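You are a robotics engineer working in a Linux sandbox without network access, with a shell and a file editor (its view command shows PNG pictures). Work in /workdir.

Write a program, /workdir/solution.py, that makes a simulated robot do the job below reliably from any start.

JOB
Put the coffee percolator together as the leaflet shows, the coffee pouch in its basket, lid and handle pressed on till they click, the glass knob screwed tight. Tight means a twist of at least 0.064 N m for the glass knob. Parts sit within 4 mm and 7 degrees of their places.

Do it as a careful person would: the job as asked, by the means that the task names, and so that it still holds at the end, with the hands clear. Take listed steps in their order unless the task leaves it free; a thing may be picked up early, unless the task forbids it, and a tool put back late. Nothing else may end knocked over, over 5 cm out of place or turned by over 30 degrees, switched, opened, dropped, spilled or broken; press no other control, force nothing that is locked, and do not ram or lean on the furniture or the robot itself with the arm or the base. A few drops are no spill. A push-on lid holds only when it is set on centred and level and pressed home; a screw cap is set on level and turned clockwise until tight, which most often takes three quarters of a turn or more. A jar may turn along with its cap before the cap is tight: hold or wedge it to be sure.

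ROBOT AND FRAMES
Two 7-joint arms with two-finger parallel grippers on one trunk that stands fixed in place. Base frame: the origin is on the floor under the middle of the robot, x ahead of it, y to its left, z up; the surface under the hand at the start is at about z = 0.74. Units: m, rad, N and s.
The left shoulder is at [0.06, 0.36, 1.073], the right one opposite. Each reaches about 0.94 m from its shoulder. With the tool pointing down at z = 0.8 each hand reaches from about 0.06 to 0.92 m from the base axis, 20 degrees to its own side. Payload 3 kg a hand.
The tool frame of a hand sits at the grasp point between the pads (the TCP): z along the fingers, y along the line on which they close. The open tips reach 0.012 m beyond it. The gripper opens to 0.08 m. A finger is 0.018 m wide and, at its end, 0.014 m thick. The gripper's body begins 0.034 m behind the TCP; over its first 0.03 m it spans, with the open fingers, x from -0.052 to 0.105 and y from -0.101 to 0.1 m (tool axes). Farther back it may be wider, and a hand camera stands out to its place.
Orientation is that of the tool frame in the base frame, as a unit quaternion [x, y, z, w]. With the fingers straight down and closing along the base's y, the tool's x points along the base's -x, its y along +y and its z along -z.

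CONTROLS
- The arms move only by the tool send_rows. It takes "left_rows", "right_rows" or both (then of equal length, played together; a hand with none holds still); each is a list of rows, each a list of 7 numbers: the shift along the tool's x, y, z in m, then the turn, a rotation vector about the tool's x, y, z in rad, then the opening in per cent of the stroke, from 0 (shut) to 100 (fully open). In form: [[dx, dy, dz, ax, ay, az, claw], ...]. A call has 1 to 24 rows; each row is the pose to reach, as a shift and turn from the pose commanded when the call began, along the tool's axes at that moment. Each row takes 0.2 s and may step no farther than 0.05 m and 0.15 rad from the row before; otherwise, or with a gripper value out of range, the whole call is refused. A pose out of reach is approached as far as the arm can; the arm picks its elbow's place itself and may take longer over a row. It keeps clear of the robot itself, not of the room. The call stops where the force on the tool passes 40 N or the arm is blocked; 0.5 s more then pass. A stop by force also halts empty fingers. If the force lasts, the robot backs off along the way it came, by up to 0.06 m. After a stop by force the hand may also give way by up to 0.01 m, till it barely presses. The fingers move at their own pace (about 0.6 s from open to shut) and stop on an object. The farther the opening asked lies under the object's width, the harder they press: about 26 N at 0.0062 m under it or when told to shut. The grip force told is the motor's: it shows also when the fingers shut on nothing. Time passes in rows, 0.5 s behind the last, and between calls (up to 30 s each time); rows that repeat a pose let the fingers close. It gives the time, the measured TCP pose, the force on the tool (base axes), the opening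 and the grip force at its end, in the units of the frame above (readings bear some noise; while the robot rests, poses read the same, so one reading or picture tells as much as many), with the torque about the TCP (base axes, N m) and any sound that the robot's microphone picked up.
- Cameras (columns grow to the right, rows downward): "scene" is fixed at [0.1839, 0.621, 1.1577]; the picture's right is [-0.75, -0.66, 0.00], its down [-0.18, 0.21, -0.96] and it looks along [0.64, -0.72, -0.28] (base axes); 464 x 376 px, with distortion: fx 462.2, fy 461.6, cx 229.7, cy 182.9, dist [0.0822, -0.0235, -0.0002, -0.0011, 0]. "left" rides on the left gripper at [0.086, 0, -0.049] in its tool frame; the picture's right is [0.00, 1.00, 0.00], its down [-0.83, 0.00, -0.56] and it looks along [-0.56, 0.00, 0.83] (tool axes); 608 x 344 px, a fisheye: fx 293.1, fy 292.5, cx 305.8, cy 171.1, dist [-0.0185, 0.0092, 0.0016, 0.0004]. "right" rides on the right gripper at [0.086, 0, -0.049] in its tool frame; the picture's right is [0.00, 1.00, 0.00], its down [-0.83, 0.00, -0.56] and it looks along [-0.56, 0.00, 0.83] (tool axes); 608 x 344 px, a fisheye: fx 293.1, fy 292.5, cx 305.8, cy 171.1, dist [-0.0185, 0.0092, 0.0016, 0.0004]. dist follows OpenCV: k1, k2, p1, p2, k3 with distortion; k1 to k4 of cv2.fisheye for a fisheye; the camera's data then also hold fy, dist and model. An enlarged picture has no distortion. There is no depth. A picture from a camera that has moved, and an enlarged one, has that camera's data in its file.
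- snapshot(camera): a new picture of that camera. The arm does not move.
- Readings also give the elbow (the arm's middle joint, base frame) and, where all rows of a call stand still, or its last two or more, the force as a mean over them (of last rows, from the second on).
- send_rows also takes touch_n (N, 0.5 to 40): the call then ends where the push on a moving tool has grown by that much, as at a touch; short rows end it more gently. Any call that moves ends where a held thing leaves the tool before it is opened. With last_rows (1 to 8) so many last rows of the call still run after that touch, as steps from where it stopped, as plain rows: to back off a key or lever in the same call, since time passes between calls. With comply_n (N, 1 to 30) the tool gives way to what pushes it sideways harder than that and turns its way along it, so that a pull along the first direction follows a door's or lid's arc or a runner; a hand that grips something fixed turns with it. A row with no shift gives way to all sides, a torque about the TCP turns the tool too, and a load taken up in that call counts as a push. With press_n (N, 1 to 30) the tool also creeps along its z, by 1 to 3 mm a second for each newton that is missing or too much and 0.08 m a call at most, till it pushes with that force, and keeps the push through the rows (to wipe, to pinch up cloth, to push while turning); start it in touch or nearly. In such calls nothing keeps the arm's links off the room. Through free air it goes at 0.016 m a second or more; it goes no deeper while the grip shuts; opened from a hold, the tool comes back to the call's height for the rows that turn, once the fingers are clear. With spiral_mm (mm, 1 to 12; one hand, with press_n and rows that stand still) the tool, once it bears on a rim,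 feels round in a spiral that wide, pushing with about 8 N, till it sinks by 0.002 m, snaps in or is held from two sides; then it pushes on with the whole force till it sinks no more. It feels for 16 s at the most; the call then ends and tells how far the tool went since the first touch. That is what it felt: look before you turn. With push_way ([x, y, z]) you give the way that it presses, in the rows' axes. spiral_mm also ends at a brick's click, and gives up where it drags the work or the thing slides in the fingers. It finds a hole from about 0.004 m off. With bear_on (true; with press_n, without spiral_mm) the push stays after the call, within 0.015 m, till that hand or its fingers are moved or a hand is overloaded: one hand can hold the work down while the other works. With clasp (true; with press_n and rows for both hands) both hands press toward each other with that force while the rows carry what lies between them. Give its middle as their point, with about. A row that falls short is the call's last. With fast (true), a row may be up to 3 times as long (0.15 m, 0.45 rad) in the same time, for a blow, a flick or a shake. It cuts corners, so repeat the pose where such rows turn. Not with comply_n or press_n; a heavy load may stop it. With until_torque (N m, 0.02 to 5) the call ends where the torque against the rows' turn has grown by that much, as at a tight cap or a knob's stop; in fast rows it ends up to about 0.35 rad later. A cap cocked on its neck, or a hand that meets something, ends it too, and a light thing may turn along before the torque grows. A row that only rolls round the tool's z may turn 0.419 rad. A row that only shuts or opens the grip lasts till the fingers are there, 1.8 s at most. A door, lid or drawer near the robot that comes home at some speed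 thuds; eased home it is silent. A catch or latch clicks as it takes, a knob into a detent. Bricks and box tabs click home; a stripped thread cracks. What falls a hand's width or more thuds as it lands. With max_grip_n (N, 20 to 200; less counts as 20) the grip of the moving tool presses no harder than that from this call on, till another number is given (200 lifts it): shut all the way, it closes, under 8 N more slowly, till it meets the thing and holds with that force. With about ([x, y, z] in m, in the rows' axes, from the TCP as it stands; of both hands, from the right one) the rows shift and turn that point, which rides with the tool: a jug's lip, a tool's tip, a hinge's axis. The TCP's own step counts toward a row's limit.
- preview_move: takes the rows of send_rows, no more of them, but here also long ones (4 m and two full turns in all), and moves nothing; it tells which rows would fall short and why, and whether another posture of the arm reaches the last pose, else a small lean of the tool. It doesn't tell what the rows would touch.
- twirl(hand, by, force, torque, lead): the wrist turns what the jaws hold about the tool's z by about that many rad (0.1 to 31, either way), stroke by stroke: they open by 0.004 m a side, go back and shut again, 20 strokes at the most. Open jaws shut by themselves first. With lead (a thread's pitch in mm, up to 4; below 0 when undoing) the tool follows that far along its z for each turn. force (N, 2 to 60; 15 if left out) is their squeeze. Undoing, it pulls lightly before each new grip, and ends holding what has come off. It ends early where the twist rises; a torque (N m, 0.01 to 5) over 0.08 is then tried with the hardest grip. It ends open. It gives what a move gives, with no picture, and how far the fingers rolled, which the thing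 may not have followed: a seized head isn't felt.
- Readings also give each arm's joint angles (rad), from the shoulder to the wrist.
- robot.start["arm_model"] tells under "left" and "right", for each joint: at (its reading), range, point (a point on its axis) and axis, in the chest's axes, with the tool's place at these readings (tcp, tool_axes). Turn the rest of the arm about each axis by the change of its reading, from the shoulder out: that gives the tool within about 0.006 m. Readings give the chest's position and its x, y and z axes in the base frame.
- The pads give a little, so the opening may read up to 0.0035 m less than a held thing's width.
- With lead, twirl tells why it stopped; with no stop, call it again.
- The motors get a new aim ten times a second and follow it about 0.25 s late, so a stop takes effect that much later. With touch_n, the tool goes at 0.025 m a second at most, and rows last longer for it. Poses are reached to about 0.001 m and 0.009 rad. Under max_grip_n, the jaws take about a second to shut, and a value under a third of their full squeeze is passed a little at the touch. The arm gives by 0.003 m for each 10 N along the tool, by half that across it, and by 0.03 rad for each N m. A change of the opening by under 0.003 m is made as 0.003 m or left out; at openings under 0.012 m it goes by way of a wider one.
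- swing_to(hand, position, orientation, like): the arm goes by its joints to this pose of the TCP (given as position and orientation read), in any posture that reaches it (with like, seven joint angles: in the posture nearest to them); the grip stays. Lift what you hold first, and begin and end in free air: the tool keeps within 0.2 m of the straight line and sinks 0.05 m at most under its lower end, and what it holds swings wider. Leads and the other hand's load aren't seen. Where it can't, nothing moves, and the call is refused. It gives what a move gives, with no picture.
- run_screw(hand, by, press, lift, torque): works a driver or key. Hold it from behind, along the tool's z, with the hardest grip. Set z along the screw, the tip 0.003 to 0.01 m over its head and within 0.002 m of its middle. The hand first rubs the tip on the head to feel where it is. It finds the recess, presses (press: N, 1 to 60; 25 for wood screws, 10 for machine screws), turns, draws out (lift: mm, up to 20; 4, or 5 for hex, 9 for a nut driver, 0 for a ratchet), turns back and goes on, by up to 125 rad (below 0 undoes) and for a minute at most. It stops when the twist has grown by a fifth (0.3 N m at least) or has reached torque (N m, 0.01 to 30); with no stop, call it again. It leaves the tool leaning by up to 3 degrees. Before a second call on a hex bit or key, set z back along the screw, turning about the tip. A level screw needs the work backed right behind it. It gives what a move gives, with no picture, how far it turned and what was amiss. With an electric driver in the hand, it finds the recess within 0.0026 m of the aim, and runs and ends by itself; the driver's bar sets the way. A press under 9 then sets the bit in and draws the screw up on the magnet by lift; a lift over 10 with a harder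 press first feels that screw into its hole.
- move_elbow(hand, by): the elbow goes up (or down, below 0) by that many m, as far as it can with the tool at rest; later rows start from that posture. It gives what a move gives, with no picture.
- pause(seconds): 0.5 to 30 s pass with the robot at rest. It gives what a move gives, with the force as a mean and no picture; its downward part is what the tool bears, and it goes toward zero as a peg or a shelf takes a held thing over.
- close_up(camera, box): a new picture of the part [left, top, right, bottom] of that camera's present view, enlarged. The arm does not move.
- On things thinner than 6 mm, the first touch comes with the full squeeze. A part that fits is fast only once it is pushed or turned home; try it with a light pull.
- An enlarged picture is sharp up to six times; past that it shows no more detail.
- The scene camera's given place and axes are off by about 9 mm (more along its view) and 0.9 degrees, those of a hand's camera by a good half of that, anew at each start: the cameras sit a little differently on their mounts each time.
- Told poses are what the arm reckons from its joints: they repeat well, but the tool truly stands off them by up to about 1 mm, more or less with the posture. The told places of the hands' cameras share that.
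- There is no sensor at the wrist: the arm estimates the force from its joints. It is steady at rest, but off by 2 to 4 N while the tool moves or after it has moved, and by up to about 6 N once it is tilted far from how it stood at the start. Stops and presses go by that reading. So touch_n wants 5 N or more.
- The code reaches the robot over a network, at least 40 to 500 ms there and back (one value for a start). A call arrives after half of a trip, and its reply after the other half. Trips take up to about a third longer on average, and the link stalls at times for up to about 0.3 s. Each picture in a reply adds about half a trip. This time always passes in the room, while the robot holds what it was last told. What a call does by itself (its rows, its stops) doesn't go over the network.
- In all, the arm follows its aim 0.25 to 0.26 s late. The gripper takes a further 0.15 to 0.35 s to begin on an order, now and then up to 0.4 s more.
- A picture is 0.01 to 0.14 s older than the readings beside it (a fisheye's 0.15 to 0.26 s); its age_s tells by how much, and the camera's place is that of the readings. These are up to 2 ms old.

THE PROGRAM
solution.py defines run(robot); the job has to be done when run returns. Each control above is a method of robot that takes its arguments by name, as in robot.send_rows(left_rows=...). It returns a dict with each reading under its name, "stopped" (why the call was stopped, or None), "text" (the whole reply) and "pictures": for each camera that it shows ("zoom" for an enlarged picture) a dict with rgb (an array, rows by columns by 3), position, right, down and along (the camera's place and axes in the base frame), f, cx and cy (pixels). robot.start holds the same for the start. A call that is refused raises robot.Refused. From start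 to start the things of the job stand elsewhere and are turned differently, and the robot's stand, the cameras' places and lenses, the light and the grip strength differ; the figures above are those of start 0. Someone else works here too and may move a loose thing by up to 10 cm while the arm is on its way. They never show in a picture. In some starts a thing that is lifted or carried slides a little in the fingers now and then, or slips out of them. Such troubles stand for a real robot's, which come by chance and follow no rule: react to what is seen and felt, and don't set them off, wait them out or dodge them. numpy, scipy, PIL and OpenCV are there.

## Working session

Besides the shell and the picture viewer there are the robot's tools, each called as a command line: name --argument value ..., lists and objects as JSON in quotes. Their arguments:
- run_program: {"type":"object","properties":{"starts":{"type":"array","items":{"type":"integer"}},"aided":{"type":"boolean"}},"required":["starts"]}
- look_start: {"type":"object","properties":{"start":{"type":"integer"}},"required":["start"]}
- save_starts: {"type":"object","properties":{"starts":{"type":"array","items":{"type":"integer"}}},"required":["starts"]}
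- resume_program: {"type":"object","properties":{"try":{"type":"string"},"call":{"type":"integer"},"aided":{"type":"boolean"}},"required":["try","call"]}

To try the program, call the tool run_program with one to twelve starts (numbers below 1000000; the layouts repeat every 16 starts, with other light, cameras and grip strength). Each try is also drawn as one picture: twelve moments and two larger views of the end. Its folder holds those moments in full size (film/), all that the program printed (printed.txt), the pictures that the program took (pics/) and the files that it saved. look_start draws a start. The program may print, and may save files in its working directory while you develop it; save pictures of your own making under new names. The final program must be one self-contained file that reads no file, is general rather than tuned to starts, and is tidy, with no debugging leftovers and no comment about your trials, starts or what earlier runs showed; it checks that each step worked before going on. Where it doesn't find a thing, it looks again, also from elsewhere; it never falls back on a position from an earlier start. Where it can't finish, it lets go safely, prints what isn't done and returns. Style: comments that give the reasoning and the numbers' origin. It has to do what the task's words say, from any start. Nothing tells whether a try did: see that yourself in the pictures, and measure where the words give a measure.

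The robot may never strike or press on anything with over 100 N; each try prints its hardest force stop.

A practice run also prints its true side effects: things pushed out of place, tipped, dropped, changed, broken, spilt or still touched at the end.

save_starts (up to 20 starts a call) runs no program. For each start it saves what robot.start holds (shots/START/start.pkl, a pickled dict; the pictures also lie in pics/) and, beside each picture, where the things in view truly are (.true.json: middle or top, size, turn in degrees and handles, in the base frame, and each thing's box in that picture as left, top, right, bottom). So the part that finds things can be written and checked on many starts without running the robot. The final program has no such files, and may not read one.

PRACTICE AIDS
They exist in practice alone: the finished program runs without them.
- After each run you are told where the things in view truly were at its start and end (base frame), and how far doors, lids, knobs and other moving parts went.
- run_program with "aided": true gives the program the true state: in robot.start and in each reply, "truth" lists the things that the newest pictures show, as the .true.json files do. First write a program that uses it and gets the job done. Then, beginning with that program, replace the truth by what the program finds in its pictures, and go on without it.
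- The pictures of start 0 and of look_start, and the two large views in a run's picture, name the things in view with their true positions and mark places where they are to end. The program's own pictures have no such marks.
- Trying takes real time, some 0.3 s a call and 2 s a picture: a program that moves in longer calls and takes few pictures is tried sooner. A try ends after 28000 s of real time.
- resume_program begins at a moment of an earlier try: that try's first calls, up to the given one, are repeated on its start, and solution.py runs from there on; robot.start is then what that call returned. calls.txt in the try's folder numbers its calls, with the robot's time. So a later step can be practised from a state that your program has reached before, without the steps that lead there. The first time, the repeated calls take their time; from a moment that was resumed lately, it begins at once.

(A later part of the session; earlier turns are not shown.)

```bash
cd /workdir && ls -la . src dev && cat src/a_head.py src/b_vision.py
```

```text
.:
total 64
drwxr-xr-x  8 agent agent 4096 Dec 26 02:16 .
drwxr-xr-x 22 root  root  4096 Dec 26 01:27 ..
drwxr-xr-x  2 agent agent 4096 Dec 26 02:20 dev
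-rwxr-xr-x  1 agent agent   92 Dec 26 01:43 last.sh
-rw-r--r--  1 agent agent  707 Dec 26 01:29 mont.py
-rw-r--r--  1 agent agent 1421 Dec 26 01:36 ortho.py
drwxr-xr-x  2 agent agent 4096 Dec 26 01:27 pics
-rw-r--r--  1 agent agent 2187 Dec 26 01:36 rect.py
drwxr-xr-x 31 agent agent 4096 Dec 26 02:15 runs
-rw-r--r--  1 agent agent  722 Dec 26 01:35 sheet.py
drwxr-xr-x 18 agent agent 4096 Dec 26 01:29 shots
-rw-r--r--  1 agent agent 4885 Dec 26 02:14 solution.py
drwxr-xr-x  2 agent agent 4096 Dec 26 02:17 src
drwxr-xr-x  3 agent agent 4096 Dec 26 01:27 start0

dev:
total 60
drwxr-xr-x 2 agent agent 4096 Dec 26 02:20 .
drwxr-xr-x 8 agent agent 4096 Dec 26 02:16 ..
-rw-r--r-- 1 agent agent 4336 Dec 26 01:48 base0.py
-rw-r--r-- 1 agent agent 3429 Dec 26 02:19 dims.py
-rw-r--r-- 1 agent agent  981 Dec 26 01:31 e1.py
-rw-r--r-- 1 agent agent 1751 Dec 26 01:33 e2.py
-rw-r--r-- 1 agent agent 2183 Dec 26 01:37 e3.py
-rw-r--r-- 1 agent agent  964 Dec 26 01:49 e4.py
-rw-r--r-- 1 agent agent  906 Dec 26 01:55 e5.py
-rw-r--r-- 1 agent agent  981 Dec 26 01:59 e6.py
-rw-r--r-- 1 agent agent 1581 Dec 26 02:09 e7.py
-rw-r--r-- 1 agent agent  549 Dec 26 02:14 e8.py
-rw-r--r-- 1 agent agent  685 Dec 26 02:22 mounts.pkl
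-rw-r--r-- 1 agent agent 1472 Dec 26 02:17 vt.py

src:
total 36
drwxr-xr-x 2 agent agent  4096 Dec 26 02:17 .
drwxr-xr-x 8 agent agent  4096 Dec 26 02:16 ..
-rw-r--r-- 1 agent agent  2539 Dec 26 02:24 a_head.py
-rw-r--r-- 1 agent agent 12747 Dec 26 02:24 b_vision.py
-rw-r--r-- 1 agent agent  5160 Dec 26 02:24 c_parts.py
"""Put the coffee percolator together.

The leaflet's order is: stem into the well of the pot, then spring, basket, pouch and spreader
plate down the stem, lid pressed on, knob screwed into the lid, handle pressed onto its pin.

Every part is round, so each is described by its cross-section and found by laying the edges of
that shape over the pictures of the hand cameras. Each part is measured three times: on the
table to grip it, in the fingers to aim it, and in its place to check it.

Units are m, rad and N in the base frame, except where a table says mm.
"""
from dataclasses import dataclass, replace

import cv2
import numpy as np
from scipy.optimize import least_squares
from scipy.spatial.transform import Rotation

MM = 0.001
TABLE = 0.74  # height of the table top, from the task
UP = np.array([0.0, 0.0, 1.0])


def unit(v):
    return v / (np.linalg.norm(v, axis=-1, keepdims=True) + 1e-12)


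def turn(vector):
    """The matrix of a rotation vector."""
    return Rotation.from_rotvec(vector).as_matrix()


def heading(angle):
    """The level unit vector at this angle from the base's x."""
    return np.array([np.cos(angle), np.sin(angle), 0.0])


def bearing(v):
    return float(np.arctan2(v[1], v[0]))


def wrap(angle):
    return (angle + np.pi) % (2 * np.pi) - np.pi


def gap(a, b):
    """The level distance between points."""
    return np.linalg.norm(np.asarray(a)[..., :2] - np.asarray(b)[..., :2], axis=-1)


def at_height(point, z):
    return np.array([point[0], point[1], z])


def square_to(axis):
    """Two unit vectors that make a right-handed frame with the axis."""
    first = unit(np.cross(np.eye(3)[np.argmin(np.abs(axis))], axis))
    return first, np.cross(axis, first)


def grid(spans, step):
    """Shifts in steps over a box with these half sizes."""
    lines = [np.arange(-round(span / step), round(span / step) + 1) * step for span in spans]
    return np.stack(np.meshgrid(*lines, indexing="ij"), axis=-1).reshape(-1, len(spans))


# The part of the table that the hands can reach, in steps of 3 mm.
TABLE_SPOTS = np.array([0.75, -0.1, TABLE]) + grid((0.23, 0.56, 0), 3 * MM)


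@dataclass(frozen=True)
class Place:
    """Where a round part is: the middle of its foot, the way its axis points, and how well
    that matched the picture (0 to 1)."""
    foot: np.ndarray
    axis: np.ndarray
    match: float = 0.0

    def frame(self):
        return np.column_stack([*square_to(self.axis), self.axis])

    def along(self, distance):
        return self.foot + distance * self.axis


# ---------------------------------------------------------------------------------- shapes


class Lathe:
    """A solid of revolution, given by its cross-section: (radius, height) in mm, out along the
    bottom, up the outside, in over the top and down the bore. Flutes, coils or folds take the
    true edges up to rough mm from it."""

    CELL = 0.25 * MM

    def __init__(self, *section, rough=0.3):
        self.section, self.rough = np.array(section, float) * MM, rough * MM
        self.radius, self.height = self.section.max(axis=0)
        solid = np.zeros((int(self.height / self.CELL) + 5, int(self.radius / self.CELL) + 5), np.uint8)
        cv2.fillPoly(solid, [np.round(self.section / self.CELL + [0, 2]).astype(np.int32)], 1)
        # Shaved by a cell, so that a point on the surface doesn't hide itself.
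        self.solid = cv2.erode(solid, np.ones((3, 3), np.uint8)) > 0
        self.sides = np.roll(self.section, -1, axis=0) - self.section
        self.normals = unit(self.sides[:, ::-1] * [1, -1])

    def hides(self, place, points, eye):
        """Which of the points this solid hides from the eye."""
        frame = place.frame()
        start = (points - place.foot) @ frame
        way = unit(eye - points) @ frame
        steps = np.arange(0.7 * MM, np.hypot(2 * self.radius, self.height), 0.8 * MM)
        x, y, z = (start[:, k, None] + way[:, k, None] * steps for k in range(3))
        rows = np.clip(z / self.CELL + 2.5, 0, self.solid.shape[0] - 1).astype(int)
        columns = np.minimum(np.hypot(x, y) / self.CELL + 0.5, self.solid.shape[1] - 1).astype(int)
        return self.solid[rows, columns].any(axis=1)

    def edges(self, place, eye, spacing):
        """Points on the edges that show from the eye, and the edges' directions there."""
        frame = place.frame()
        ex, ey, ez = (eye - place.foot) @ frame
        out, toward = np.hypot(ex, ey) + 1e-9, np.arctan2(ey, ex)
        points, ways = [], []
        for k, (r, z) in enumerate(self.section):
            before, after = self.normals[k - 1], self.normals[k]
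            if r > 0 and before[0] * after[1] > before[1] * after[0]:
                # A corner that stands out of the section is a circle. A sharp one always shows
                # as an edge, a blunt one only where the surface turns away from the eye.
                count = max(12, int(2 * np.pi * r / spacing))
                angle = toward + (np.arange(count) + 0.5) * 2 * np.pi / count
                sight = np.column_stack([out * np.cos(angle - toward) - r, np.full(count, ez - z)])
                first, second = sight @ before > 0, sight @ after > 0
                angle = angle[(first | second) if before @ after < 0.6 else (first != second)]
                points.append(np.column_stack([r * np.cos(angle), r * np.sin(angle), 0 * angle + z]))
                ways.append(np.column_stack([-np.sin(angle), np.cos(angle), 0 * angle]))
            if after[0] > 0.05:
                # An outward side is a cone, whose outline is two straight lines.
                cosine = (r - after[1] * (ez - z) / after[0]) / out
                count = int(np.linalg.norm(self.sides[k]) / spacing + 0.5)
                if abs(cosine) < 1 and count:
                    line = self.section[k] + (np.arange(count)[:, None] + 0.5) / count * self.sides[k]
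                    for angle in toward + np.array([-1, 1]) * np.arccos(cosine):
                        plane = np.array([heading(angle), UP])
                        points.append(line @ plane)
                        ways.append(np.tile(unit(self.sides[k]) @ plane, (count, 1)))
        points, ways = place.foot + np.vstack(points) @ frame.T, np.vstack(ways) @ frame.T
        shown = ~self.hides(place, points, eye)
        return points[shown], ways[shown]


# -------------------------------------------------------------------------------- pictures


def sample(image, pixels):
    """The image's values at these pixels; zero outside it."""
    shape = pixels.shape[:-1]
    flat = np.clip(pixels.reshape(-1, 2), -9, 9999).astype(np.float32)
    # OpenCV's remap takes fewer than 32768 points a row.
    padded = np.vstack([flat, np.zeros((-len(flat) % 256 + 256, 2), np.float32)]).reshape(-1, 256, 2)
    values = cv2.remap(image, padded, None, cv2.INTER_LINEAR)
    return values.reshape(-1, *image.shape[2:])[:len(flat)].reshape(*shape, *image.shape[2:])


class View:
    """An enlarged picture, which is a plain pinhole's, and the place of its camera."""

    # A step in the logarithm of the light of this much a pixel counts as half an edge. The
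    # wood's grain and the soft shadows stay well under it.
    EDGE = 0.03

    def __init__(self, picture, mount):
        self.picture = picture
        self.centre = np.array([picture["cx"], picture["cy"]])
        self.remount(mount)
        # With logarithms, an edge counts as much in the dark pot as in the sun.
        self.light = np.log(cv2.GaussianBlur(picture["rgb"].astype(np.float32), (0, 0), 0.8) + 10)
        dx, dy = (cv2.Sobel(self.light, -1, k, 1 - k, scale=1 / 8) for k in (1, 0))
        self.slopes = np.dstack([(dx * dx).mean(2), (dx * dy).mean(2), (dy * dy).mean(2)])
        self.fields = {}

    def remount(self, mount):
        """Correct the camera's told data: a shift and a turn along its own axes, and a share
        of its focal length."""
        told = np.array([self.picture[k] for k in ("right", "down", "along")])
        self.eye = self.picture["position"] + mount[:3] @ told
        self.axes = turn(mount[3:6]).T @ told
        self.focal = self.picture["f"] * (1 + mount[6])

    def pixels(self, points):
        local = (points - self.eye) @ self.axes.T
        return self.centre + self.focal * local[..., :2] / np.maximum(local[..., 2:], 1e-3)

    def pixel_size(self, point):
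        return max((point - self.eye) @ self.axes[2], 0.03) / self.focal

    def shows(self, points):
        pixels = self.pixels(points)
        return ((pixels > 2) & (pixels < np.array(self.light.shape[1::-1]) - 3)).all(axis=-1)

    def colours(self):
        """Each pixel's brightness, warmth (red over blue) and redness (red over green), as
        logarithms less the table's. That takes out the light and the camera's colour cast."""
        red, green, blue = cv2.split(self.light)
        colours = np.dstack([(red + green + blue) / 3, red - blue, red - green])
        spots = TABLE_SPOTS[self.shows(TABLE_SPOTS)]
        return colours - np.median(sample(colours, self.pixels(spots)), axis=0)

    def across(self, points, ways):
        """In the picture, the unit normals of edges that run these ways."""
        run = unit(self.pixels(points + MM * ways) - self.pixels(points))
        return run[:, ::-1] * [1, -1]

    def field(self, blur):
        """Each pixel's edge as a vector at twice its angle and at most 1 long, smeared over
        about blur pixels. Along a line it adds up; on dots and noise it cancels."""
        blur = max(1, round(blur))
        if blur not in self.fields:
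            xx, xy, yy = cv2.split(self.slopes)
            field = np.dstack([xx - yy, 2 * xy]) / (xx + yy + self.EDGE ** 2)[..., None]
            field = cv2.GaussianBlur(field, (0, 0), blur) * np.hypot(1, blur / 1.5)
            self.fields[blur] = field / np.maximum(1, np.linalg.norm(field, axis=2, keepdims=True))
        return self.fields[blur]

    def support(self, points, ways, shifts, step):
        """For each shift of these edges, how well the picture bears them out (0 to 1)."""
        nx, ny = self.across(points, ways).T
        field = self.field(0.5 * step / self.pixel_size(points.mean(axis=0)))
        found = sample(field, self.pixels(points + shifts[:, None]))
        return (found[..., 0] * (nx * nx - ny * ny) + found[..., 1] * 2 * nx * ny).mean(axis=1)

    def nearest_edges(self, points, ways, reach):
        """For each point, the best edge of its direction within reach pixels: where it is, its
        normal, and its strength (0 for none)."""
        pixels, normals = self.pixels(points), self.across(points, ways)
        offsets = np.arange(-np.ceil(reach) - 1, np.ceil(reach) + 1.5)
        xx, xy, yy = np.moveaxis(sample(self.slopes, pixels[:, None] + offsets[:, None] * normals[:, None]), 2, 0)
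        nx, ny = normals[:, :1], normals[:, 1:]
        energy = np.maximum(xx * nx * nx + 2 * xy * nx * ny + yy * ny * ny, 0)
        strength = energy / (energy + self.EDGE ** 2) * (energy > 0.8 * (xx + yy))
        left, middle, right = (np.sqrt(energy[:, k:len(offsets) - 2 + k]) for k in range(3))
        peak = (middle >= left) & (middle > right)
        offsets = offsets[1:-1] + peak * 0.5 * (right - left) / np.where(peak, 2 * middle - left - right, 1)
        strength = strength[:, 1:-1] * peak
        pick = np.arange(len(points)), np.argmax(strength * np.exp(-(offsets / reach) ** 2), axis=1)
        return pixels + offsets[pick][:, None] * normals, normals, strength[pick]


def visible_edges(view, shape, place, spacing, screens):
    """The shape's edges, less those behind screens: functions of points and the eye."""
    points, ways = shape.edges(place, view.eye, spacing)
    shown = view.shows(points)
    for screen in screens:
        shown &= ~screen(points, view.eye)
    return points[shown], ways[shown]


def fit(views, shape, place, slack, lean=0.0, screens=(), reach=2 * MM):
    """Move the shape from a place that is right within about reach till its edges lie on those
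    in the views. slack (x, y, z) and lean tell how far it can truly be off in each way; zero
    holds it. The result's match is the share of its edges that were found."""
    slack = np.array([*slack, lean, lean]) + 1e-9
    first, sideways = place, np.array(square_to(place.axis))
    middle = first.along(shape.height / 2)

    def moved(change):
        spin = turn(change[3:] @ sideways)
        return lambda points: middle + change[:3] + (points - middle) @ spin.T

    change, match = np.zeros(5), 0.0
    for share in (1, 0.7, 0.5, 0.3, 0.15, 0, 0):
        rows, misses, hits = [np.diag(1 / slack)], [-change / slack], []
        for view in views:
            size = view.pixel_size(middle)
            points, ways = visible_edges(view, shape, place, 5 * size, screens)
            if len(points) < 12:
                continue
            span = max(1.8, max(share * reach, 1.5 * shape.rough) / size)
            found, normals, strength = view.nearest_edges(points, ways, span)
            miss = ((found - view.pixels(points)) * normals).sum(axis=1)
            # Neighbouring points share their errors, so each counts as good to 2 pixels only.
            weight = np.sqrt(strength / (1 + (miss / (0.4 * span)) ** 2)) / 2
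            slopes = [((view.pixels(moved(nudge)(points)) - view.pixels(points)) * normals).sum(axis=1) / 1e-5
                      for nudge in 1e-5 * np.eye(5)]
            rows.append(np.column_stack(slopes) * weight[:, None])
            misses.append(miss * weight)
            hits.append(np.sqrt(strength) * (np.abs(miss) < max(1.0, shape.rough / size)))
        if not hits:
            return replace(first, match=0.0)
        change = change + slack * np.linalg.lstsq(np.vstack(rows) * slack, np.concatenate(misses), rcond=None)[0]
        place = Place(moved(change)(first.foot), turn(change[3:] @ sideways) @ first.axis)
        match = float(np.concatenate(hits).mean())
    return replace(place, match=match)


def locate(views, shape, place, spans, lean=0.0, screens=()):
    """Find the shape within spans (x, y, z) of the place: try a grid of shifts, a finer one
    round each of the best few, and fit from there. Several are followed up because the two
    edges of a thin wall are easily taken for each other."""
    spacing = (shape.radius + shape.height) / 20
    edges = [(view, *visible_edges(view, shape, place, spacing, screens)) for view in views]

    def scores(shifts, step):
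        return sum((view.support(points, ways, shifts, step) for view, points, ways in edges if len(points)),
                   np.zeros(len(shifts)))

    step = max(1.2 * MM, max(spans) / 10)
    coarse = grid(spans, step)
    fine = grid(np.minimum(spans, step), step / 3)
    remaining, results = scores(coarse, step), []
    while len(results) < 4 and remaining.max() > -1:
        shift = coarse[np.argmax(remaining)]
        remaining[np.linalg.norm(coarse - shift, axis=1) < 1.9 * step] = -1
        shift = shift + fine[np.argmax(scores(shift + fine, step / 3))]
        results.append(fit(views, shape, replace(place, foot=place.foot + shift), spans, lean, screens,
                           reach=step / 2 + lean * (shape.radius + shape.height / 2)))
    return max(results, key=lambda result: result.match)
```

```bash
cd /workdir && cat src/c_parts.py && cat dev/vt.py && cat /tmp/t4.py /tmp/t8.py
```

```text
# ----------------------------------------------------------------------------------- parts


# Colours as View.colours gives them; the limits lie about halfway between part and table.
def blue(light, warmth, redness):
    return warmth < -0.9


def pale(light, warmth, redness):
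    return (warmth < -0.16) & (warmth > -0.9) & (light > -0.8)


def dark(light, warmth, redness):
    return (light < -0.4) & (warmth < 0) & (warmth > -0.9)


def brown(light, warmth, redness):
    return (light < -0.25) & (redness > 0.02)


@dataclass(frozen=True, eq=False)
class Part:
    """Lengths are in mm, measured on the parts."""
    name: str
    shape: Lathe
    colour: object  # tells its colour from the table's ...
    face: tuple     # ... on this circle (radius, height)
    grip: float     # height of the TCP over its foot: low enough to hold, with the tips clear
    width: float    # across that grip
    seat: float     # height of its foot over the table once it is in place


POT = Part("pot", Lathe((0, 0), (55, 0), (56, 3), (49.6, 136), (48.7, 138), (46.35, 138), (53, 4), (0, 4)),
           blue, (30, 138), grip=128, width=3.2, seat=0)
STEM = Part("stem", Lathe((0, 0), (25.3, 0), (26, 3.3), (4, 18.3), (4, 59), (8.7, 59), (9, 62.3), (4, 62.3), (4, 141),
                          (2.9, 142), (0, 142)),
            pale, (16, 10), grip=132, width=8, seat=4)
SPRING = Part("spring", Lathe((5.85, 0), (8, 0), (8, 18), (5.85, 18), rough=0.6),
              dark, (4, 11), grip=14, width=16, seat=66)
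BASKET = Part("basket", Lathe((4.5, 0), (39.2, 0), (40.8, 1.7), (42.5, 40), (40.4, 40), (39, 2), (7, 2), (7, 33),
                              (6.3, 34), (4.5, 34)),
              pale, (24, 38), grip=32, width=14, seat=84)
POUCH = Part("pouch", Lathe((9, 0), (25.3, 0), (30, 9), (30, 13), (25.3, 26), (11.6, 26), (8.5, 21), rough=1.0),
             pale, (18, 26), grip=17, width=59, seat=86)
PLATE = Part("plate", Lathe((4.5, 0), (43.4, 0), (43.5, 2), (8, 2), (8, 15.3), (7.3, 16), (4.5, 16)),
             pale, (28, 2), grip=17, width=16, seat=124)
LID = Part("lid", Lathe((43.8, 0), (45.2, 0), (45.8, 7), (49.9, 7), (50, 9), (48.8, 9.6), (16, 20), (16, 32),
                        (10.8, 32), (10.8, 16), (44, 7)),
           blue, (33, 15), grip=34, width=32, seat=131)
KNOB = Part("knob", Lathe((0, 0), (10, 0), (10, 6), (15.7, 6), (15.8, 19), (13.6, 27), (8, 32), (0, 33), rough=0.8),
            pale, (7, 24), grip=21, width=32, seat=157)
HANDLE = Part("handle", Lathe((4.5, 0), (11.5, 0), (11.6, 30), (12.7, 65), (12.1, 78.5), (9.2, 91), (0, 91), (0, 30),
                              (4.5, 30), rough=0.4),
              brown, (4, 45), grip=65, width=25.5, seat=33)
STEPS = (STEM, SPRING, BASKET, POUCH, PLATE, LID, KNOB, HANDLE)


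def resting_places(part):
    """The ways the part can rest, with its middle over the origin."""
    if part is HANDLE:
        return [Place(12 * MM * UP - heading(a) * part.shape.height / 2, heading(a))
                for a in np.radians(np.arange(0, 360, 10))]
    return [Place(np.zeros(3), UP)]


def middle(part, place):
    return place.along(part.shape.height / 2)


def sightings(view, part):
    """The likeliest places of the part anywhere on the table in one wide view."""
    member = part.colour(*cv2.split(view.colours())).astype(np.float32)
    radius, height = np.array(part.face) * MM
    ring = np.array([radius * heading(a) + height * UP for a in np.arange(10) * np.pi / 5])
    if part is HANDLE:
        ring += np.outer(np.linspace(-35, 35, len(ring)) * MM, UP)
    near = cv2.dilate(member, np.ones((5, 5)))
    peaks = []
    for rest in resting_places(part):
        face = rest.foot + ring @ rest.frame().T
        spots = TABLE_SPOTS[sample(near, view.pixels(TABLE_SPOTS + face[4])) > 0.5]
        share = sample(member, view.pixels(spots[:, None] + face)).mean(axis=1)
        spots, share = spots[share > 0.55], share[share > 0.55]
        # Within a tile of 5 cm the same edges show, so they are worked out once for it.
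        tiles = np.floor(spots[:, :2] / 0.05) @ [1000, 1]
        for tile in np.unique(tiles):
            inside = tiles == tile
            centre = spots[inside].mean(axis=0)
            points, ways = part.shape.edges(replace(rest, foot=centre + rest.foot), view.eye,
                                            (part.shape.radius + part.shape.height) / 14)
            scores = share[inside] * view.support(points, ways, spots[inside] - centre, 3 * MM)
            peaks.append((scores.max(), share[inside][scores.argmax()],
                          replace(rest, foot=spots[inside][scores.argmax()] + rest.foot)))
    found = []
    for _, share, place in sorted(peaks, key=lambda peak: -peak[0]):
        if all(gap(middle(part, place), middle(part, other)) > 0.015 for other in found):
            place = fit([view], part.shape, place, (5 * MM, 5 * MM, 4 * MM), lean=0.1 * (part is HANDLE), reach=3 * MM)
            points, _ = part.shape.edges(place, view.eye, 3 * MM)
            found.append(replace(place, match=place.match * share * view.shows(points).mean()))
            if len(found) == 3:
                break
    return found

import sys,pickle,glob,time,re
import numpy as np,cv2
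np.set_printoptions(precision=4,suppress=True,linewidth=170)
def load(*names):
    src=''.join(open('/workdir/src/'+n).read() for n in names); exec(compile(src,'src','exec'),globals())
import os
load(*sorted(f for f in os.listdir('/workdir/src') if re.match(r'[a-y]_.*\.py$',f)))
def draw(view,items,size=608,tag=''):
    k=size/view.picture['rgb'].shape[1]
    im=cv2.resize(view.picture['rgb'],None,fx=k,fy=k,interpolation=cv2.INTER_CUBIC if k>1 else cv2.INTER_AREA)
    for shape,place,*scr in items:
        P,W=visible_edges(view,shape,place,7*view.pixel_size(place.foot)/k,scr[0] if scr else ())
        if not len(P): continue
        f,n,s=view.nearest_edges(P,W,1.8)
        for u,ss in zip(view.pixels(P),s):
            cv2.circle(im,tuple(np.round(((u+.5)*k-.5)*16).astype(int).tolist()),10,(0,255,0) if ss>.25 else (255,0,0),-1,cv2.LINE_AA,4)
    cv2.putText(im,tag,(4,16),0,0.5,(255,255,0)); return im
def show(ims,cols,out='/tmp/a.png'):
    h=max(i.shape[0] for i in ims); w=max(i.shape[1] for i in ims)
    M=np.zeros((h*((len(ims)+cols-1)//cols),w*cols,3),np.uint8)
    for k,i in enumerate(ims): M[k//cols*h:k//cols*h+i.shape[0],k%cols*w:k%cols*w+i.shape[1]]=i
    cv2.imwrite(out,M[...,::-1])
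def truth(e,k):
    return [t for t in e['r']['truth'] if t['name'].endswith(k) and 'burner' not in t['name']][0]
def log(run): return pickle.load(open(glob.glob('/workdir/runs/'+run)[0]+'/log.pkl','rb'))
exec(open('/workdir/dev/dims.py').read())
shape=Lathe((0, 0), (55, 0), (56, 3), (49.65, 136.1),(48.7,138), (46.37, 138), (53, 4), (0, 4))
def calib2(views,pot,shape,fs=.01,extra=0):
    mount=np.zeros(7); spans=(.012,.012,.008)
    for it in range(3):
        obs=[];M=[]
        for v in views:
            v.remount(mount)
            r=locate([v],shape,Place(pot,UP),spans,lean=.01*(it==0),screens=[lambda p,e:p[:,2]<.868]); M.append(r.match)
            P,W=visible_edges(v,shape,r,5*v.pixel_size(r.along(.138)),[lambda p,e:p[:,2]<.868]); f,n,s=v.nearest_edges(P,W,1.8); g=s>.3
            obs.append((((P-r.foot)@turn(np.cross(UP,r.axis)))[g],f[g],n[g]))
        def res(x):
            o=[]
            for k,(v,(P,f,n)) in enumerate(zip(views,obs)):
                v.remount(x[:7]); o.append(((v.pixels(P*(1+x[9],1+x[9],1)+[x[7],x[8],TABLE]+x[10+3*k:13+3*k])-f)*n).sum(1)/1.5)
            return np.r_[np.concatenate(o),x[:3]/.005,x[3:6]/.009,x[6]/fs,x[9]/(extra+1e-9),x[10:]/.0003]
        s=least_squares(res,np.r_[mount,pot[:2],0,np.zeros(3*len(views))],x_scale=1e-3); mount=s.x[:7]; pot=at_height(s.x[7:9],TABLE); spans=(.003,.003,.003)
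    for v in views: v.remount(mount)
    return mount,pot,s,M
if __name__=='__main__':
  out={}
  for st in (0,2,6,15):
    L=log('015_start%d'%st)
    for h in('left','right'):
      for tag in('cal','potwide'):
        E=[e for e in L if e['tag']==tag and e['cam']==h]
        if not E: continue
        t=truth(E[0],'pot'); pot=at_height(t['centre'],TABLE)+.002*heading(np.radians(t['yaw']))
        V=[View(e['pic'],np.zeros(7)) for e in E]
        m,p,s,M=calib2(V,pot,shape,extra=0.003*(tag=='cal'))
        print(st,h,tag,np.round(m*1e3,1),np.round((p-pot)[:2]*1e3,2),'rad',np.round(s.x[9]*1e3,2),'px',np.round(1.5*np.sqrt((s.fun[:-8-3*len(V)]**2).mean()),2),'off',np.round(np.linalg.norm(s.x[10:].reshape(-1,3),axis=1)*1e3,2))
        if tag=='cal': out[st,h]=m
  pickle.dump(out,open('/workdir/dev/mounts.pkl','wb'))
exec(open('/workdir/dev/vt.py').read())
R={}
for d in sorted(glob.glob('runs/016_*')):
    L=pickle.load(open(d+'/log.pkl','rb')); T=L[-1]['all']; V=[View(e['pic'],np.zeros(7)) for e in L]; t0=time.time(); o=[]
    for part in (POT,)+STEPS:
        c=np.array([t for n,t in T.items() if n.endswith(part.name) and 'burner' not in n][0]['centre'])
        S=[(p.match,gap(middle(part,p),c),middle(part,p)) for v in V for p in sightings(v,part)]
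        good=sorted([s[0] for s in S if s[1]<.015])[::-1]+[0,0]; bad=max([(s[0],*s[2][:2]) for s in S if s[1]>=.015]+[(0,0,0)])
        o.append('%s %.2f,%.2f/%.2f'%(part.name[:4],good[0],good[1],bad[0])+(' @%.2f,%.2f'%bad[1:] if bad[0]>good[0]-.15 else ''))
    print(d[-2:],'%.0fs'%(time.time()-t0),' | '.join(o))
```

```bash
cd /workdir && cat dev/base0.py && cat solution.py | tail -60 && cat dev/dims.py
```

```text
import numpy as np, cv2, pickle, time
from scipy.spatial.transform import Rotation as Rot
np.set_printoptions(precision=4, suppress=True, linewidth=160)
TABLE=0.74
def tool(yaw=0.,tilt=0.):
    # yaw 0: camera toward the robot. tilt>0: fingers lean away from the camera side
    return Rot.from_euler('z',yaw).as_matrix()@np.diag([-1.,1,-1])@Rot.from_euler('y',-tilt).as_matrix()
class Bot:
    def __init__(s,robot):
        s.r=robot; s.last=robot.start; s.claw={h:robot.start[h+'_width']/0.0008 for h in('left','right')}; s.log=[]; s.truth={}
        s.take(robot.start); s.cams=dict(robot.start.get('pictures') or {})
    def take(s,r):
        s.last={**s.last,**r}
        for t in r.get('truth',[]) or []: s.truth[t['name']]=t
        return r
    def pose(s,h):
        return np.array(s.last[h+'_position']),Rot.from_quat(s.last[h+'_orientation']).as_matrix()
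    def rows(s,h,p,R,step=0.04,astep=0.13,claw=None):
        p0,R0=s.pose(h)
        d=R0.T@(np.array(p)-p0); w=Rot.from_matrix(R0.T@R).as_rotvec()
        n=int(max(1,np.ceil(np.linalg.norm(d)/step),np.ceil(np.linalg.norm(w)/astep)))
        c=min(100,s.claw[h] if claw is None else claw)
        return [[*(d*k/n),*(w*k/n),c] for k in range(1,n+1)]
    def move(s,h,p,R=None,step=0.04,astep=0.13,claw=None,**kw):
        if R is None: R=s.pose(h)[1]
        if claw is not None: s.claw[h]=claw
        while True:
            rows=s.rows(h,p,R,step,astep)
            r=s.take(s.r.send_rows(**{h+'_rows':[[float(x) for x in q] for q in rows[:24]]},**kw))
            if len(rows)<=24 or r['stopped']: return r
    def fine(s,h,p,R,**kw):
        r=s.move(h,p,R,**kw)
        return s.move(h,p,R,**kw)
    def grip(s,h,width,**kw):
        s.claw[h]=min(100,width/0.0008)
        return s.take(s.r.send_rows(**{h+'_rows':[[0,0,0,0,0,0,s.claw[h]]]},**kw))
    def show(s,h,tag=''):
        r=s.last
        print(tag,r['clock'],r[h+'_position'],r[h+'_orientation'],'F',r[h+'_force'],'T',r[h+'_torque'],'w',r[h+'_width'],r[h+'_finger_force'],'|',r['text'].split('clock')[0][:300].replace('\n',' '), {k:v for k,v in r.items() if 'sound' in k})
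    def snap(s,cam,tag=''):
        r=s.take(s.r.snapshot(camera=cam)); s.keep(tag,cam,r['pictures'][cam],r); return r['pictures'][cam]
    def keep(s,tag,cam,pic,r):
        s.log.append(dict(tag=tag,cam=cam,pic=pic,r={k:v for k,v in s.last.items() if k not in('pictures','text','arm_model')}))
    def zoom(s,cam,P,half,tag=''):
        if cam not in s.cams: s.cams[cam]=s.r.snapshot(camera=cam)['pictures'][cam]
        st=s.cams[cam]
        if cam=='scene': pos=st['position']; A=np.array([st['right'],st['down'],st['along']])
        else:
            p,R=s.pose(cam); pos=p+R@[0.086,0,-0.049]; A=np.array([[0,1,0],[-0.8277,0,-0.5613],[-0.5613,0,0.8277]])@R.T
        v=A@(np.array(P)-pos); r=np.hypot(v[0],v[1]); th=np.arctan2(r,v[2]) if cam!='scene' else r/v[2]
        u=np.array([st['cx'],st['cy']])+st['f']*th*v[:2]/max(r,1e-9); hh=st['f']*half/np.linalg.norm(v)
        H,W=st['rgb'].shape[:2]
        box=[max(0,u[0]-hh),max(0,u[1]-hh),min(W,u[0]+hh),min(H,u[1]+hh)]
        r=s.take(s.r.close_up(camera=cam,box=[int(round(b)) for b in box])); s.keep(tag,cam,r['pictures']['zoom'],r); return r['pictures']['zoom']
    def save(s): pickle.dump(s.log,open('log.pkl','wb'))
    def at(s,name):
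        for k,t in s.truth.items():
            if name in k: return np.array(t['centre'])
    def tr(s,name,fresh=True):
        if fresh: s.take(s.r.snapshot(camera='scene'))
        t=[t for k,t in s.truth.items() if k.endswith(name)][0]
        print('   truth',name,t['centre'],t['yaw'],t['tilt'],t['foot_top_z']); return t
    def pot(s):
        t=s.tr('pot'); a=np.radians(t['yaw']); return np.array(t['centre'][:2])+0.002*np.array([np.cos(a),np.sin(a)]),a
    def say(s,h,tag=''):
        r=s.last
        extra=[l for l in r['text'].split('\n') if not l.startswith(('left_p','left_o','left_f','left_t','left_w','left_j','left_e','left joints','right_p','right_o','right_f','right_t','right_w','right_j','right_e','right joints','chest','clock'))]
        extra=[l.replace('the force on the tool changed by as much as was asked','TOUCH').split('; the commanded')[0] for l in extra]
        print(tag,r['clock'],r[h+'_position'],'F',r[h+'_force'],'T',r[h+'_torque'],'w',r[h+'_width'],r[h+'_finger_force'],extra)
        c=min(100,s.claw[h] if claw is None else claw)
        return [[*(d*k/n),*(w*k/n),c] for k in range(1,n+1)]
    def move(s,h,p,R=None,step=0.04,astep=0.13,claw=None,**kw):
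        if R is None: R=s.pose(h)[1]
        if claw is not None: s.claw[h]=claw
        while True:
            rows=s.rows(h,p,R,step,astep)
            r=s.take(s.r.send_rows(**{h+'_rows':[[float(x) for x in q] for q in rows[:24]]},**kw))
            if len(rows)<=24 or r['stopped']: return r
    def fine(s,h,p,R,**kw):
        r=s.move(h,p,R,**kw)
        return s.move(h,p,R,**kw)
    def grip(s,h,width,**kw):
        s.claw[h]=min(100,width/0.0008)
        return s.take(s.r.send_rows(**{h+'_rows':[[0,0,0,0,0,0,s.claw[h]]]},**kw))
    def show(s,h,tag=''):
        r=s.last
        print(tag,r['clock'],r[h+'_position'],r[h+'_orientation'],'F',r[h+'_force'],'T',r[h+'_torque'],'w',r[h+'_width'],r[h+'_finger_force'],'|',r['text'].split('clock')[0][:300].replace('\n',' '), {k:v for k,v in r.items() if 'sound' in k})
    def snap(s,cam,tag=''):
        r=s.take(s.r.snapshot(camera=cam)); s.keep(tag,cam,r['pictures'][cam],r); return r['pictures'][cam]
    def keep(s,tag,cam,pic,r):
        s.log.append(dict(tag=tag,cam=cam,pic=pic,r={k:v for k,v in s.last.items() if k not in('pictures','text','arm_model')}))
    def zoom(s,cam,P,half,tag=''):
        if cam not in s.cams: s.cams[cam]=s.r.snapshot(camera=cam)['pictures'][cam]
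        st=s.cams[cam]
        if cam=='scene': pos=st['position']; A=np.array([st['right'],st['down'],st['along']])
        else:
            p,R=s.pose(cam); pos=p+R@[0.086,0,-0.049]; A=np.array([[0,1,0],[-0.8277,0,-0.5613],[-0.5613,0,0.8277]])@R.T
        v=A@(np.array(P)-pos); r=np.hypot(v[0],v[1]); th=np.arctan2(r,v[2]) if cam!='scene' else r/v[2]
        u=np.array([st['cx'],st['cy']])+st['f']*th*v[:2]/max(r,1e-9); hh=st['f']*half/np.linalg.norm(v)
        H,W=st['rgb'].shape[:2]
        box=[max(0,u[0]-hh),max(0,u[1]-hh),min(W,u[0]+hh),min(H,u[1]+hh)]
        r=s.take(s.r.close_up(camera=cam,box=[int(round(b)) for b in box])); s.keep(tag,cam,r['pictures']['zoom'],r); return r['pictures']['zoom']
    def save(s): pickle.dump(s.log,open('log.pkl','wb'))
    def at(s,name):
        for k,t in s.truth.items():
            if name in k: return np.array(t['centre'])
    def tr(s,name,fresh=True):
        if fresh: s.take(s.r.snapshot(camera='scene'))
        t=[t for k,t in s.truth.items() if k.endswith(name)][0]
        print('   truth',name,t['centre'],t['yaw'],t['tilt'],t['foot_top_z']); return t
    def pot(s):
        t=s.tr('pot'); a=np.radians(t['yaw']); return np.array(t['centre'][:2])+0.002*np.array([np.cos(a),np.sin(a)]),a
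    def say(s,h,tag=''):
        r=s.last
        extra=[l for l in r['text'].split('\n') if not l.startswith(('left_p','left_o','left_f','left_t','left_w','left_j','left_e','left joints','right_p','right_o','right_f','right_t','right_w','right_j','right_e','right joints','chest','clock'))]
        extra=[l.replace('the force on the tool changed by as much as was asked','TOUCH').split('; the commanded')[0] for l in extra]
        print(tag,r['clock'],r[h+'_position'],'F',r[h+'_force'],'T',r[h+'_torque'],'w',r[h+'_width'],r[h+'_finger_force'],extra)
def run(robot):
    b=Bot(robot)
    def campose(h,C,yaw,tilt):
        R=tool(yaw,tilt); return np.array(C)-R@[0.086,0,-0.049],R
    b.move('right',[0.45,-0.45,1.06],tool(0))
    for h,ys in(('left',(0.27,0.04)),('right',(-0.19,-0.42))):
        for y in ys:
            b.move(h,*campose(h,[0.58,y,1.15],0,-0.2))
            r=b.take(robot.close_up(camera=h,box=[110,0,498,265])); b.keep('survey',h,r['pictures']['zoom'],r)
            b.log[-1]['all']=dict(b.truth)
        b.move(h,[0.45,0.43 if h=='left' else -0.43,1.06],tool(0))
    b.save()
exec(open('/workdir/dev/vt.py').read())
def refine(shape,items,prior=1.0,fixed=(),its=(1.2,1,.8,.6,.5,.4,.4),verbose=True):
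    """items: [views, place, slack, lean, screens]"""
    sec0=shape.section.copy(); V=len(sec0); first=[it[1] for it in items]
    for reach in its:
        N=2*V+5*len(items); A=[];b=[]
        w=np.full((V,2),1/(prior*MM)); w[sec0[:,0]==0,0]=1e7
        for k,c in fixed: w[k,c]=1e7
        A.append(np.c_[np.diag(w.ravel()),np.zeros((2*V,N-2*V))]); b.append(((sec0-shape.section)*w).ravel())
        cnt=np.zeros(V); hits=[]
        for j,(views,pl,slack,lean,scr) in enumerate(items):
            sw=np.array(square_to(first[j].axis)); sl=np.array([*slack,lean,lean])+1e-9
            R=np.zeros((5,N)); R[:,2*V+5*j:2*V+5*j+5]=np.diag(1/sl); A.append(R); b.append(np.r_[first[j].foot-pl.foot,sw@np.cross(pl.axis,first[j].axis)]/sl)
            for v in views:
                size=v.pixel_size(pl.along(shape.height/2)); P,W=visible_edges(v,shape,pl,5*size,scr)
                if len(P)<5: continue
                span=max(1.8,reach*MM/size); f,n,s=v.nearest_edges(P,W,span); miss=((f-v.pixels(P))*n).sum(1); wt=np.sqrt(s/(1+(miss/(.5*span))**2))/2
                hits.append(((s>.25)&(abs(miss)<max(1.2,.35*MM/size))).mean())
                d=lambda D:((v.pixels(P+1e-5*D)-v.pixels(P))*n).sum(1)/1e-5
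                z=(P-pl.foot)@pl.axis; rad=P-pl.foot-z[:,None]*pl.axis; rz=np.c_[np.linalg.norm(rad,axis=1),z]
                t=np.clip(((rz[:,None]-shape.section)*shape.sides).sum(2)/(shape.sides**2).sum(1),0,1)
                k=np.linalg.norm(shape.section+t[...,None]*shape.sides-rz[:,None],axis=2).argmin(1); i=np.arange(len(P)); t=t[i,k]
                J=np.zeros((len(P),N)); jr,jz=d(unit(rad)),d(pl.axis)
                for kk,tt in((k,1-t),((k+1)%V,t)): J[i,2*kk]+=tt*jr; J[i,2*kk+1]+=tt*jz; np.add.at(cnt,kk,tt*(s>.25))
                for c in range(3): J[:,2*V+5*j+c]=d(np.eye(3)[c])
                for c in range(2): J[:,2*V+5*j+3+c]=d(np.cross(sw[c],P-pl.foot))
                A.append(J*wt[:,None]); b.append(miss*wt)
        A=np.vstack(A); sc=1/np.linalg.norm(A,axis=0); x=sc*np.linalg.lstsq(A*sc,np.concatenate(b),rcond=None)[0]
        shape=Lathe(*np.maximum((shape.section+x[:2*V].reshape(V,2))/MM,0))
        for j,it in enumerate(items):
            c=x[2*V+5*j:2*V+5*j+5]; it[1]=Place(it[1].foot+c[:3],turn(c[3:]@np.array(square_to(first[j].axis)))@it[1].axis)
    if verbose:
        print('  ',', '.join('(%.2f, %.2f)'%tuple(p/MM)+('' if c>30 else '?') for p,c in zip(shape.section,cnt))); print('   match',np.round(hits,2))
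    return shape
def rimonly(points,eye): return points[:,2]<.872
def calib(views,pot,shape,fs=0):
    mount=np.zeros(6); spans=(.012,.012,.008)
    for it in range(3):
        C=[];M=[]
        for v in views:
            v.remount(mount)
            r=locate([v],shape,Place(pot,UP),spans,screens=[lambda p,e:p[:,2]<.868]); M.append(r.match)
            C.append(v.axes@(r.along(.138)-v.eye))
        def res(x):
            o=[]
            for v,c in zip(views,C):
                v.remount(x[:6]); o.append((v.eye+(1+x[8]*fs)*c@v.axes-[x[6],x[7],.878])/.0003)
            return np.r_[np.concatenate(o),x[:3]/.005,x[3:6]/.009,x[8]/.01]
        s=least_squares(res,np.r_[mount,pot[:2],0],x_scale=1e-3); mount=s.x[:6]; pot=at_height(s.x[6:8],TABLE); spans=(.003,.003,.003)
    for v in views: v.remount(mount)
    return mount,pot,s,M
```

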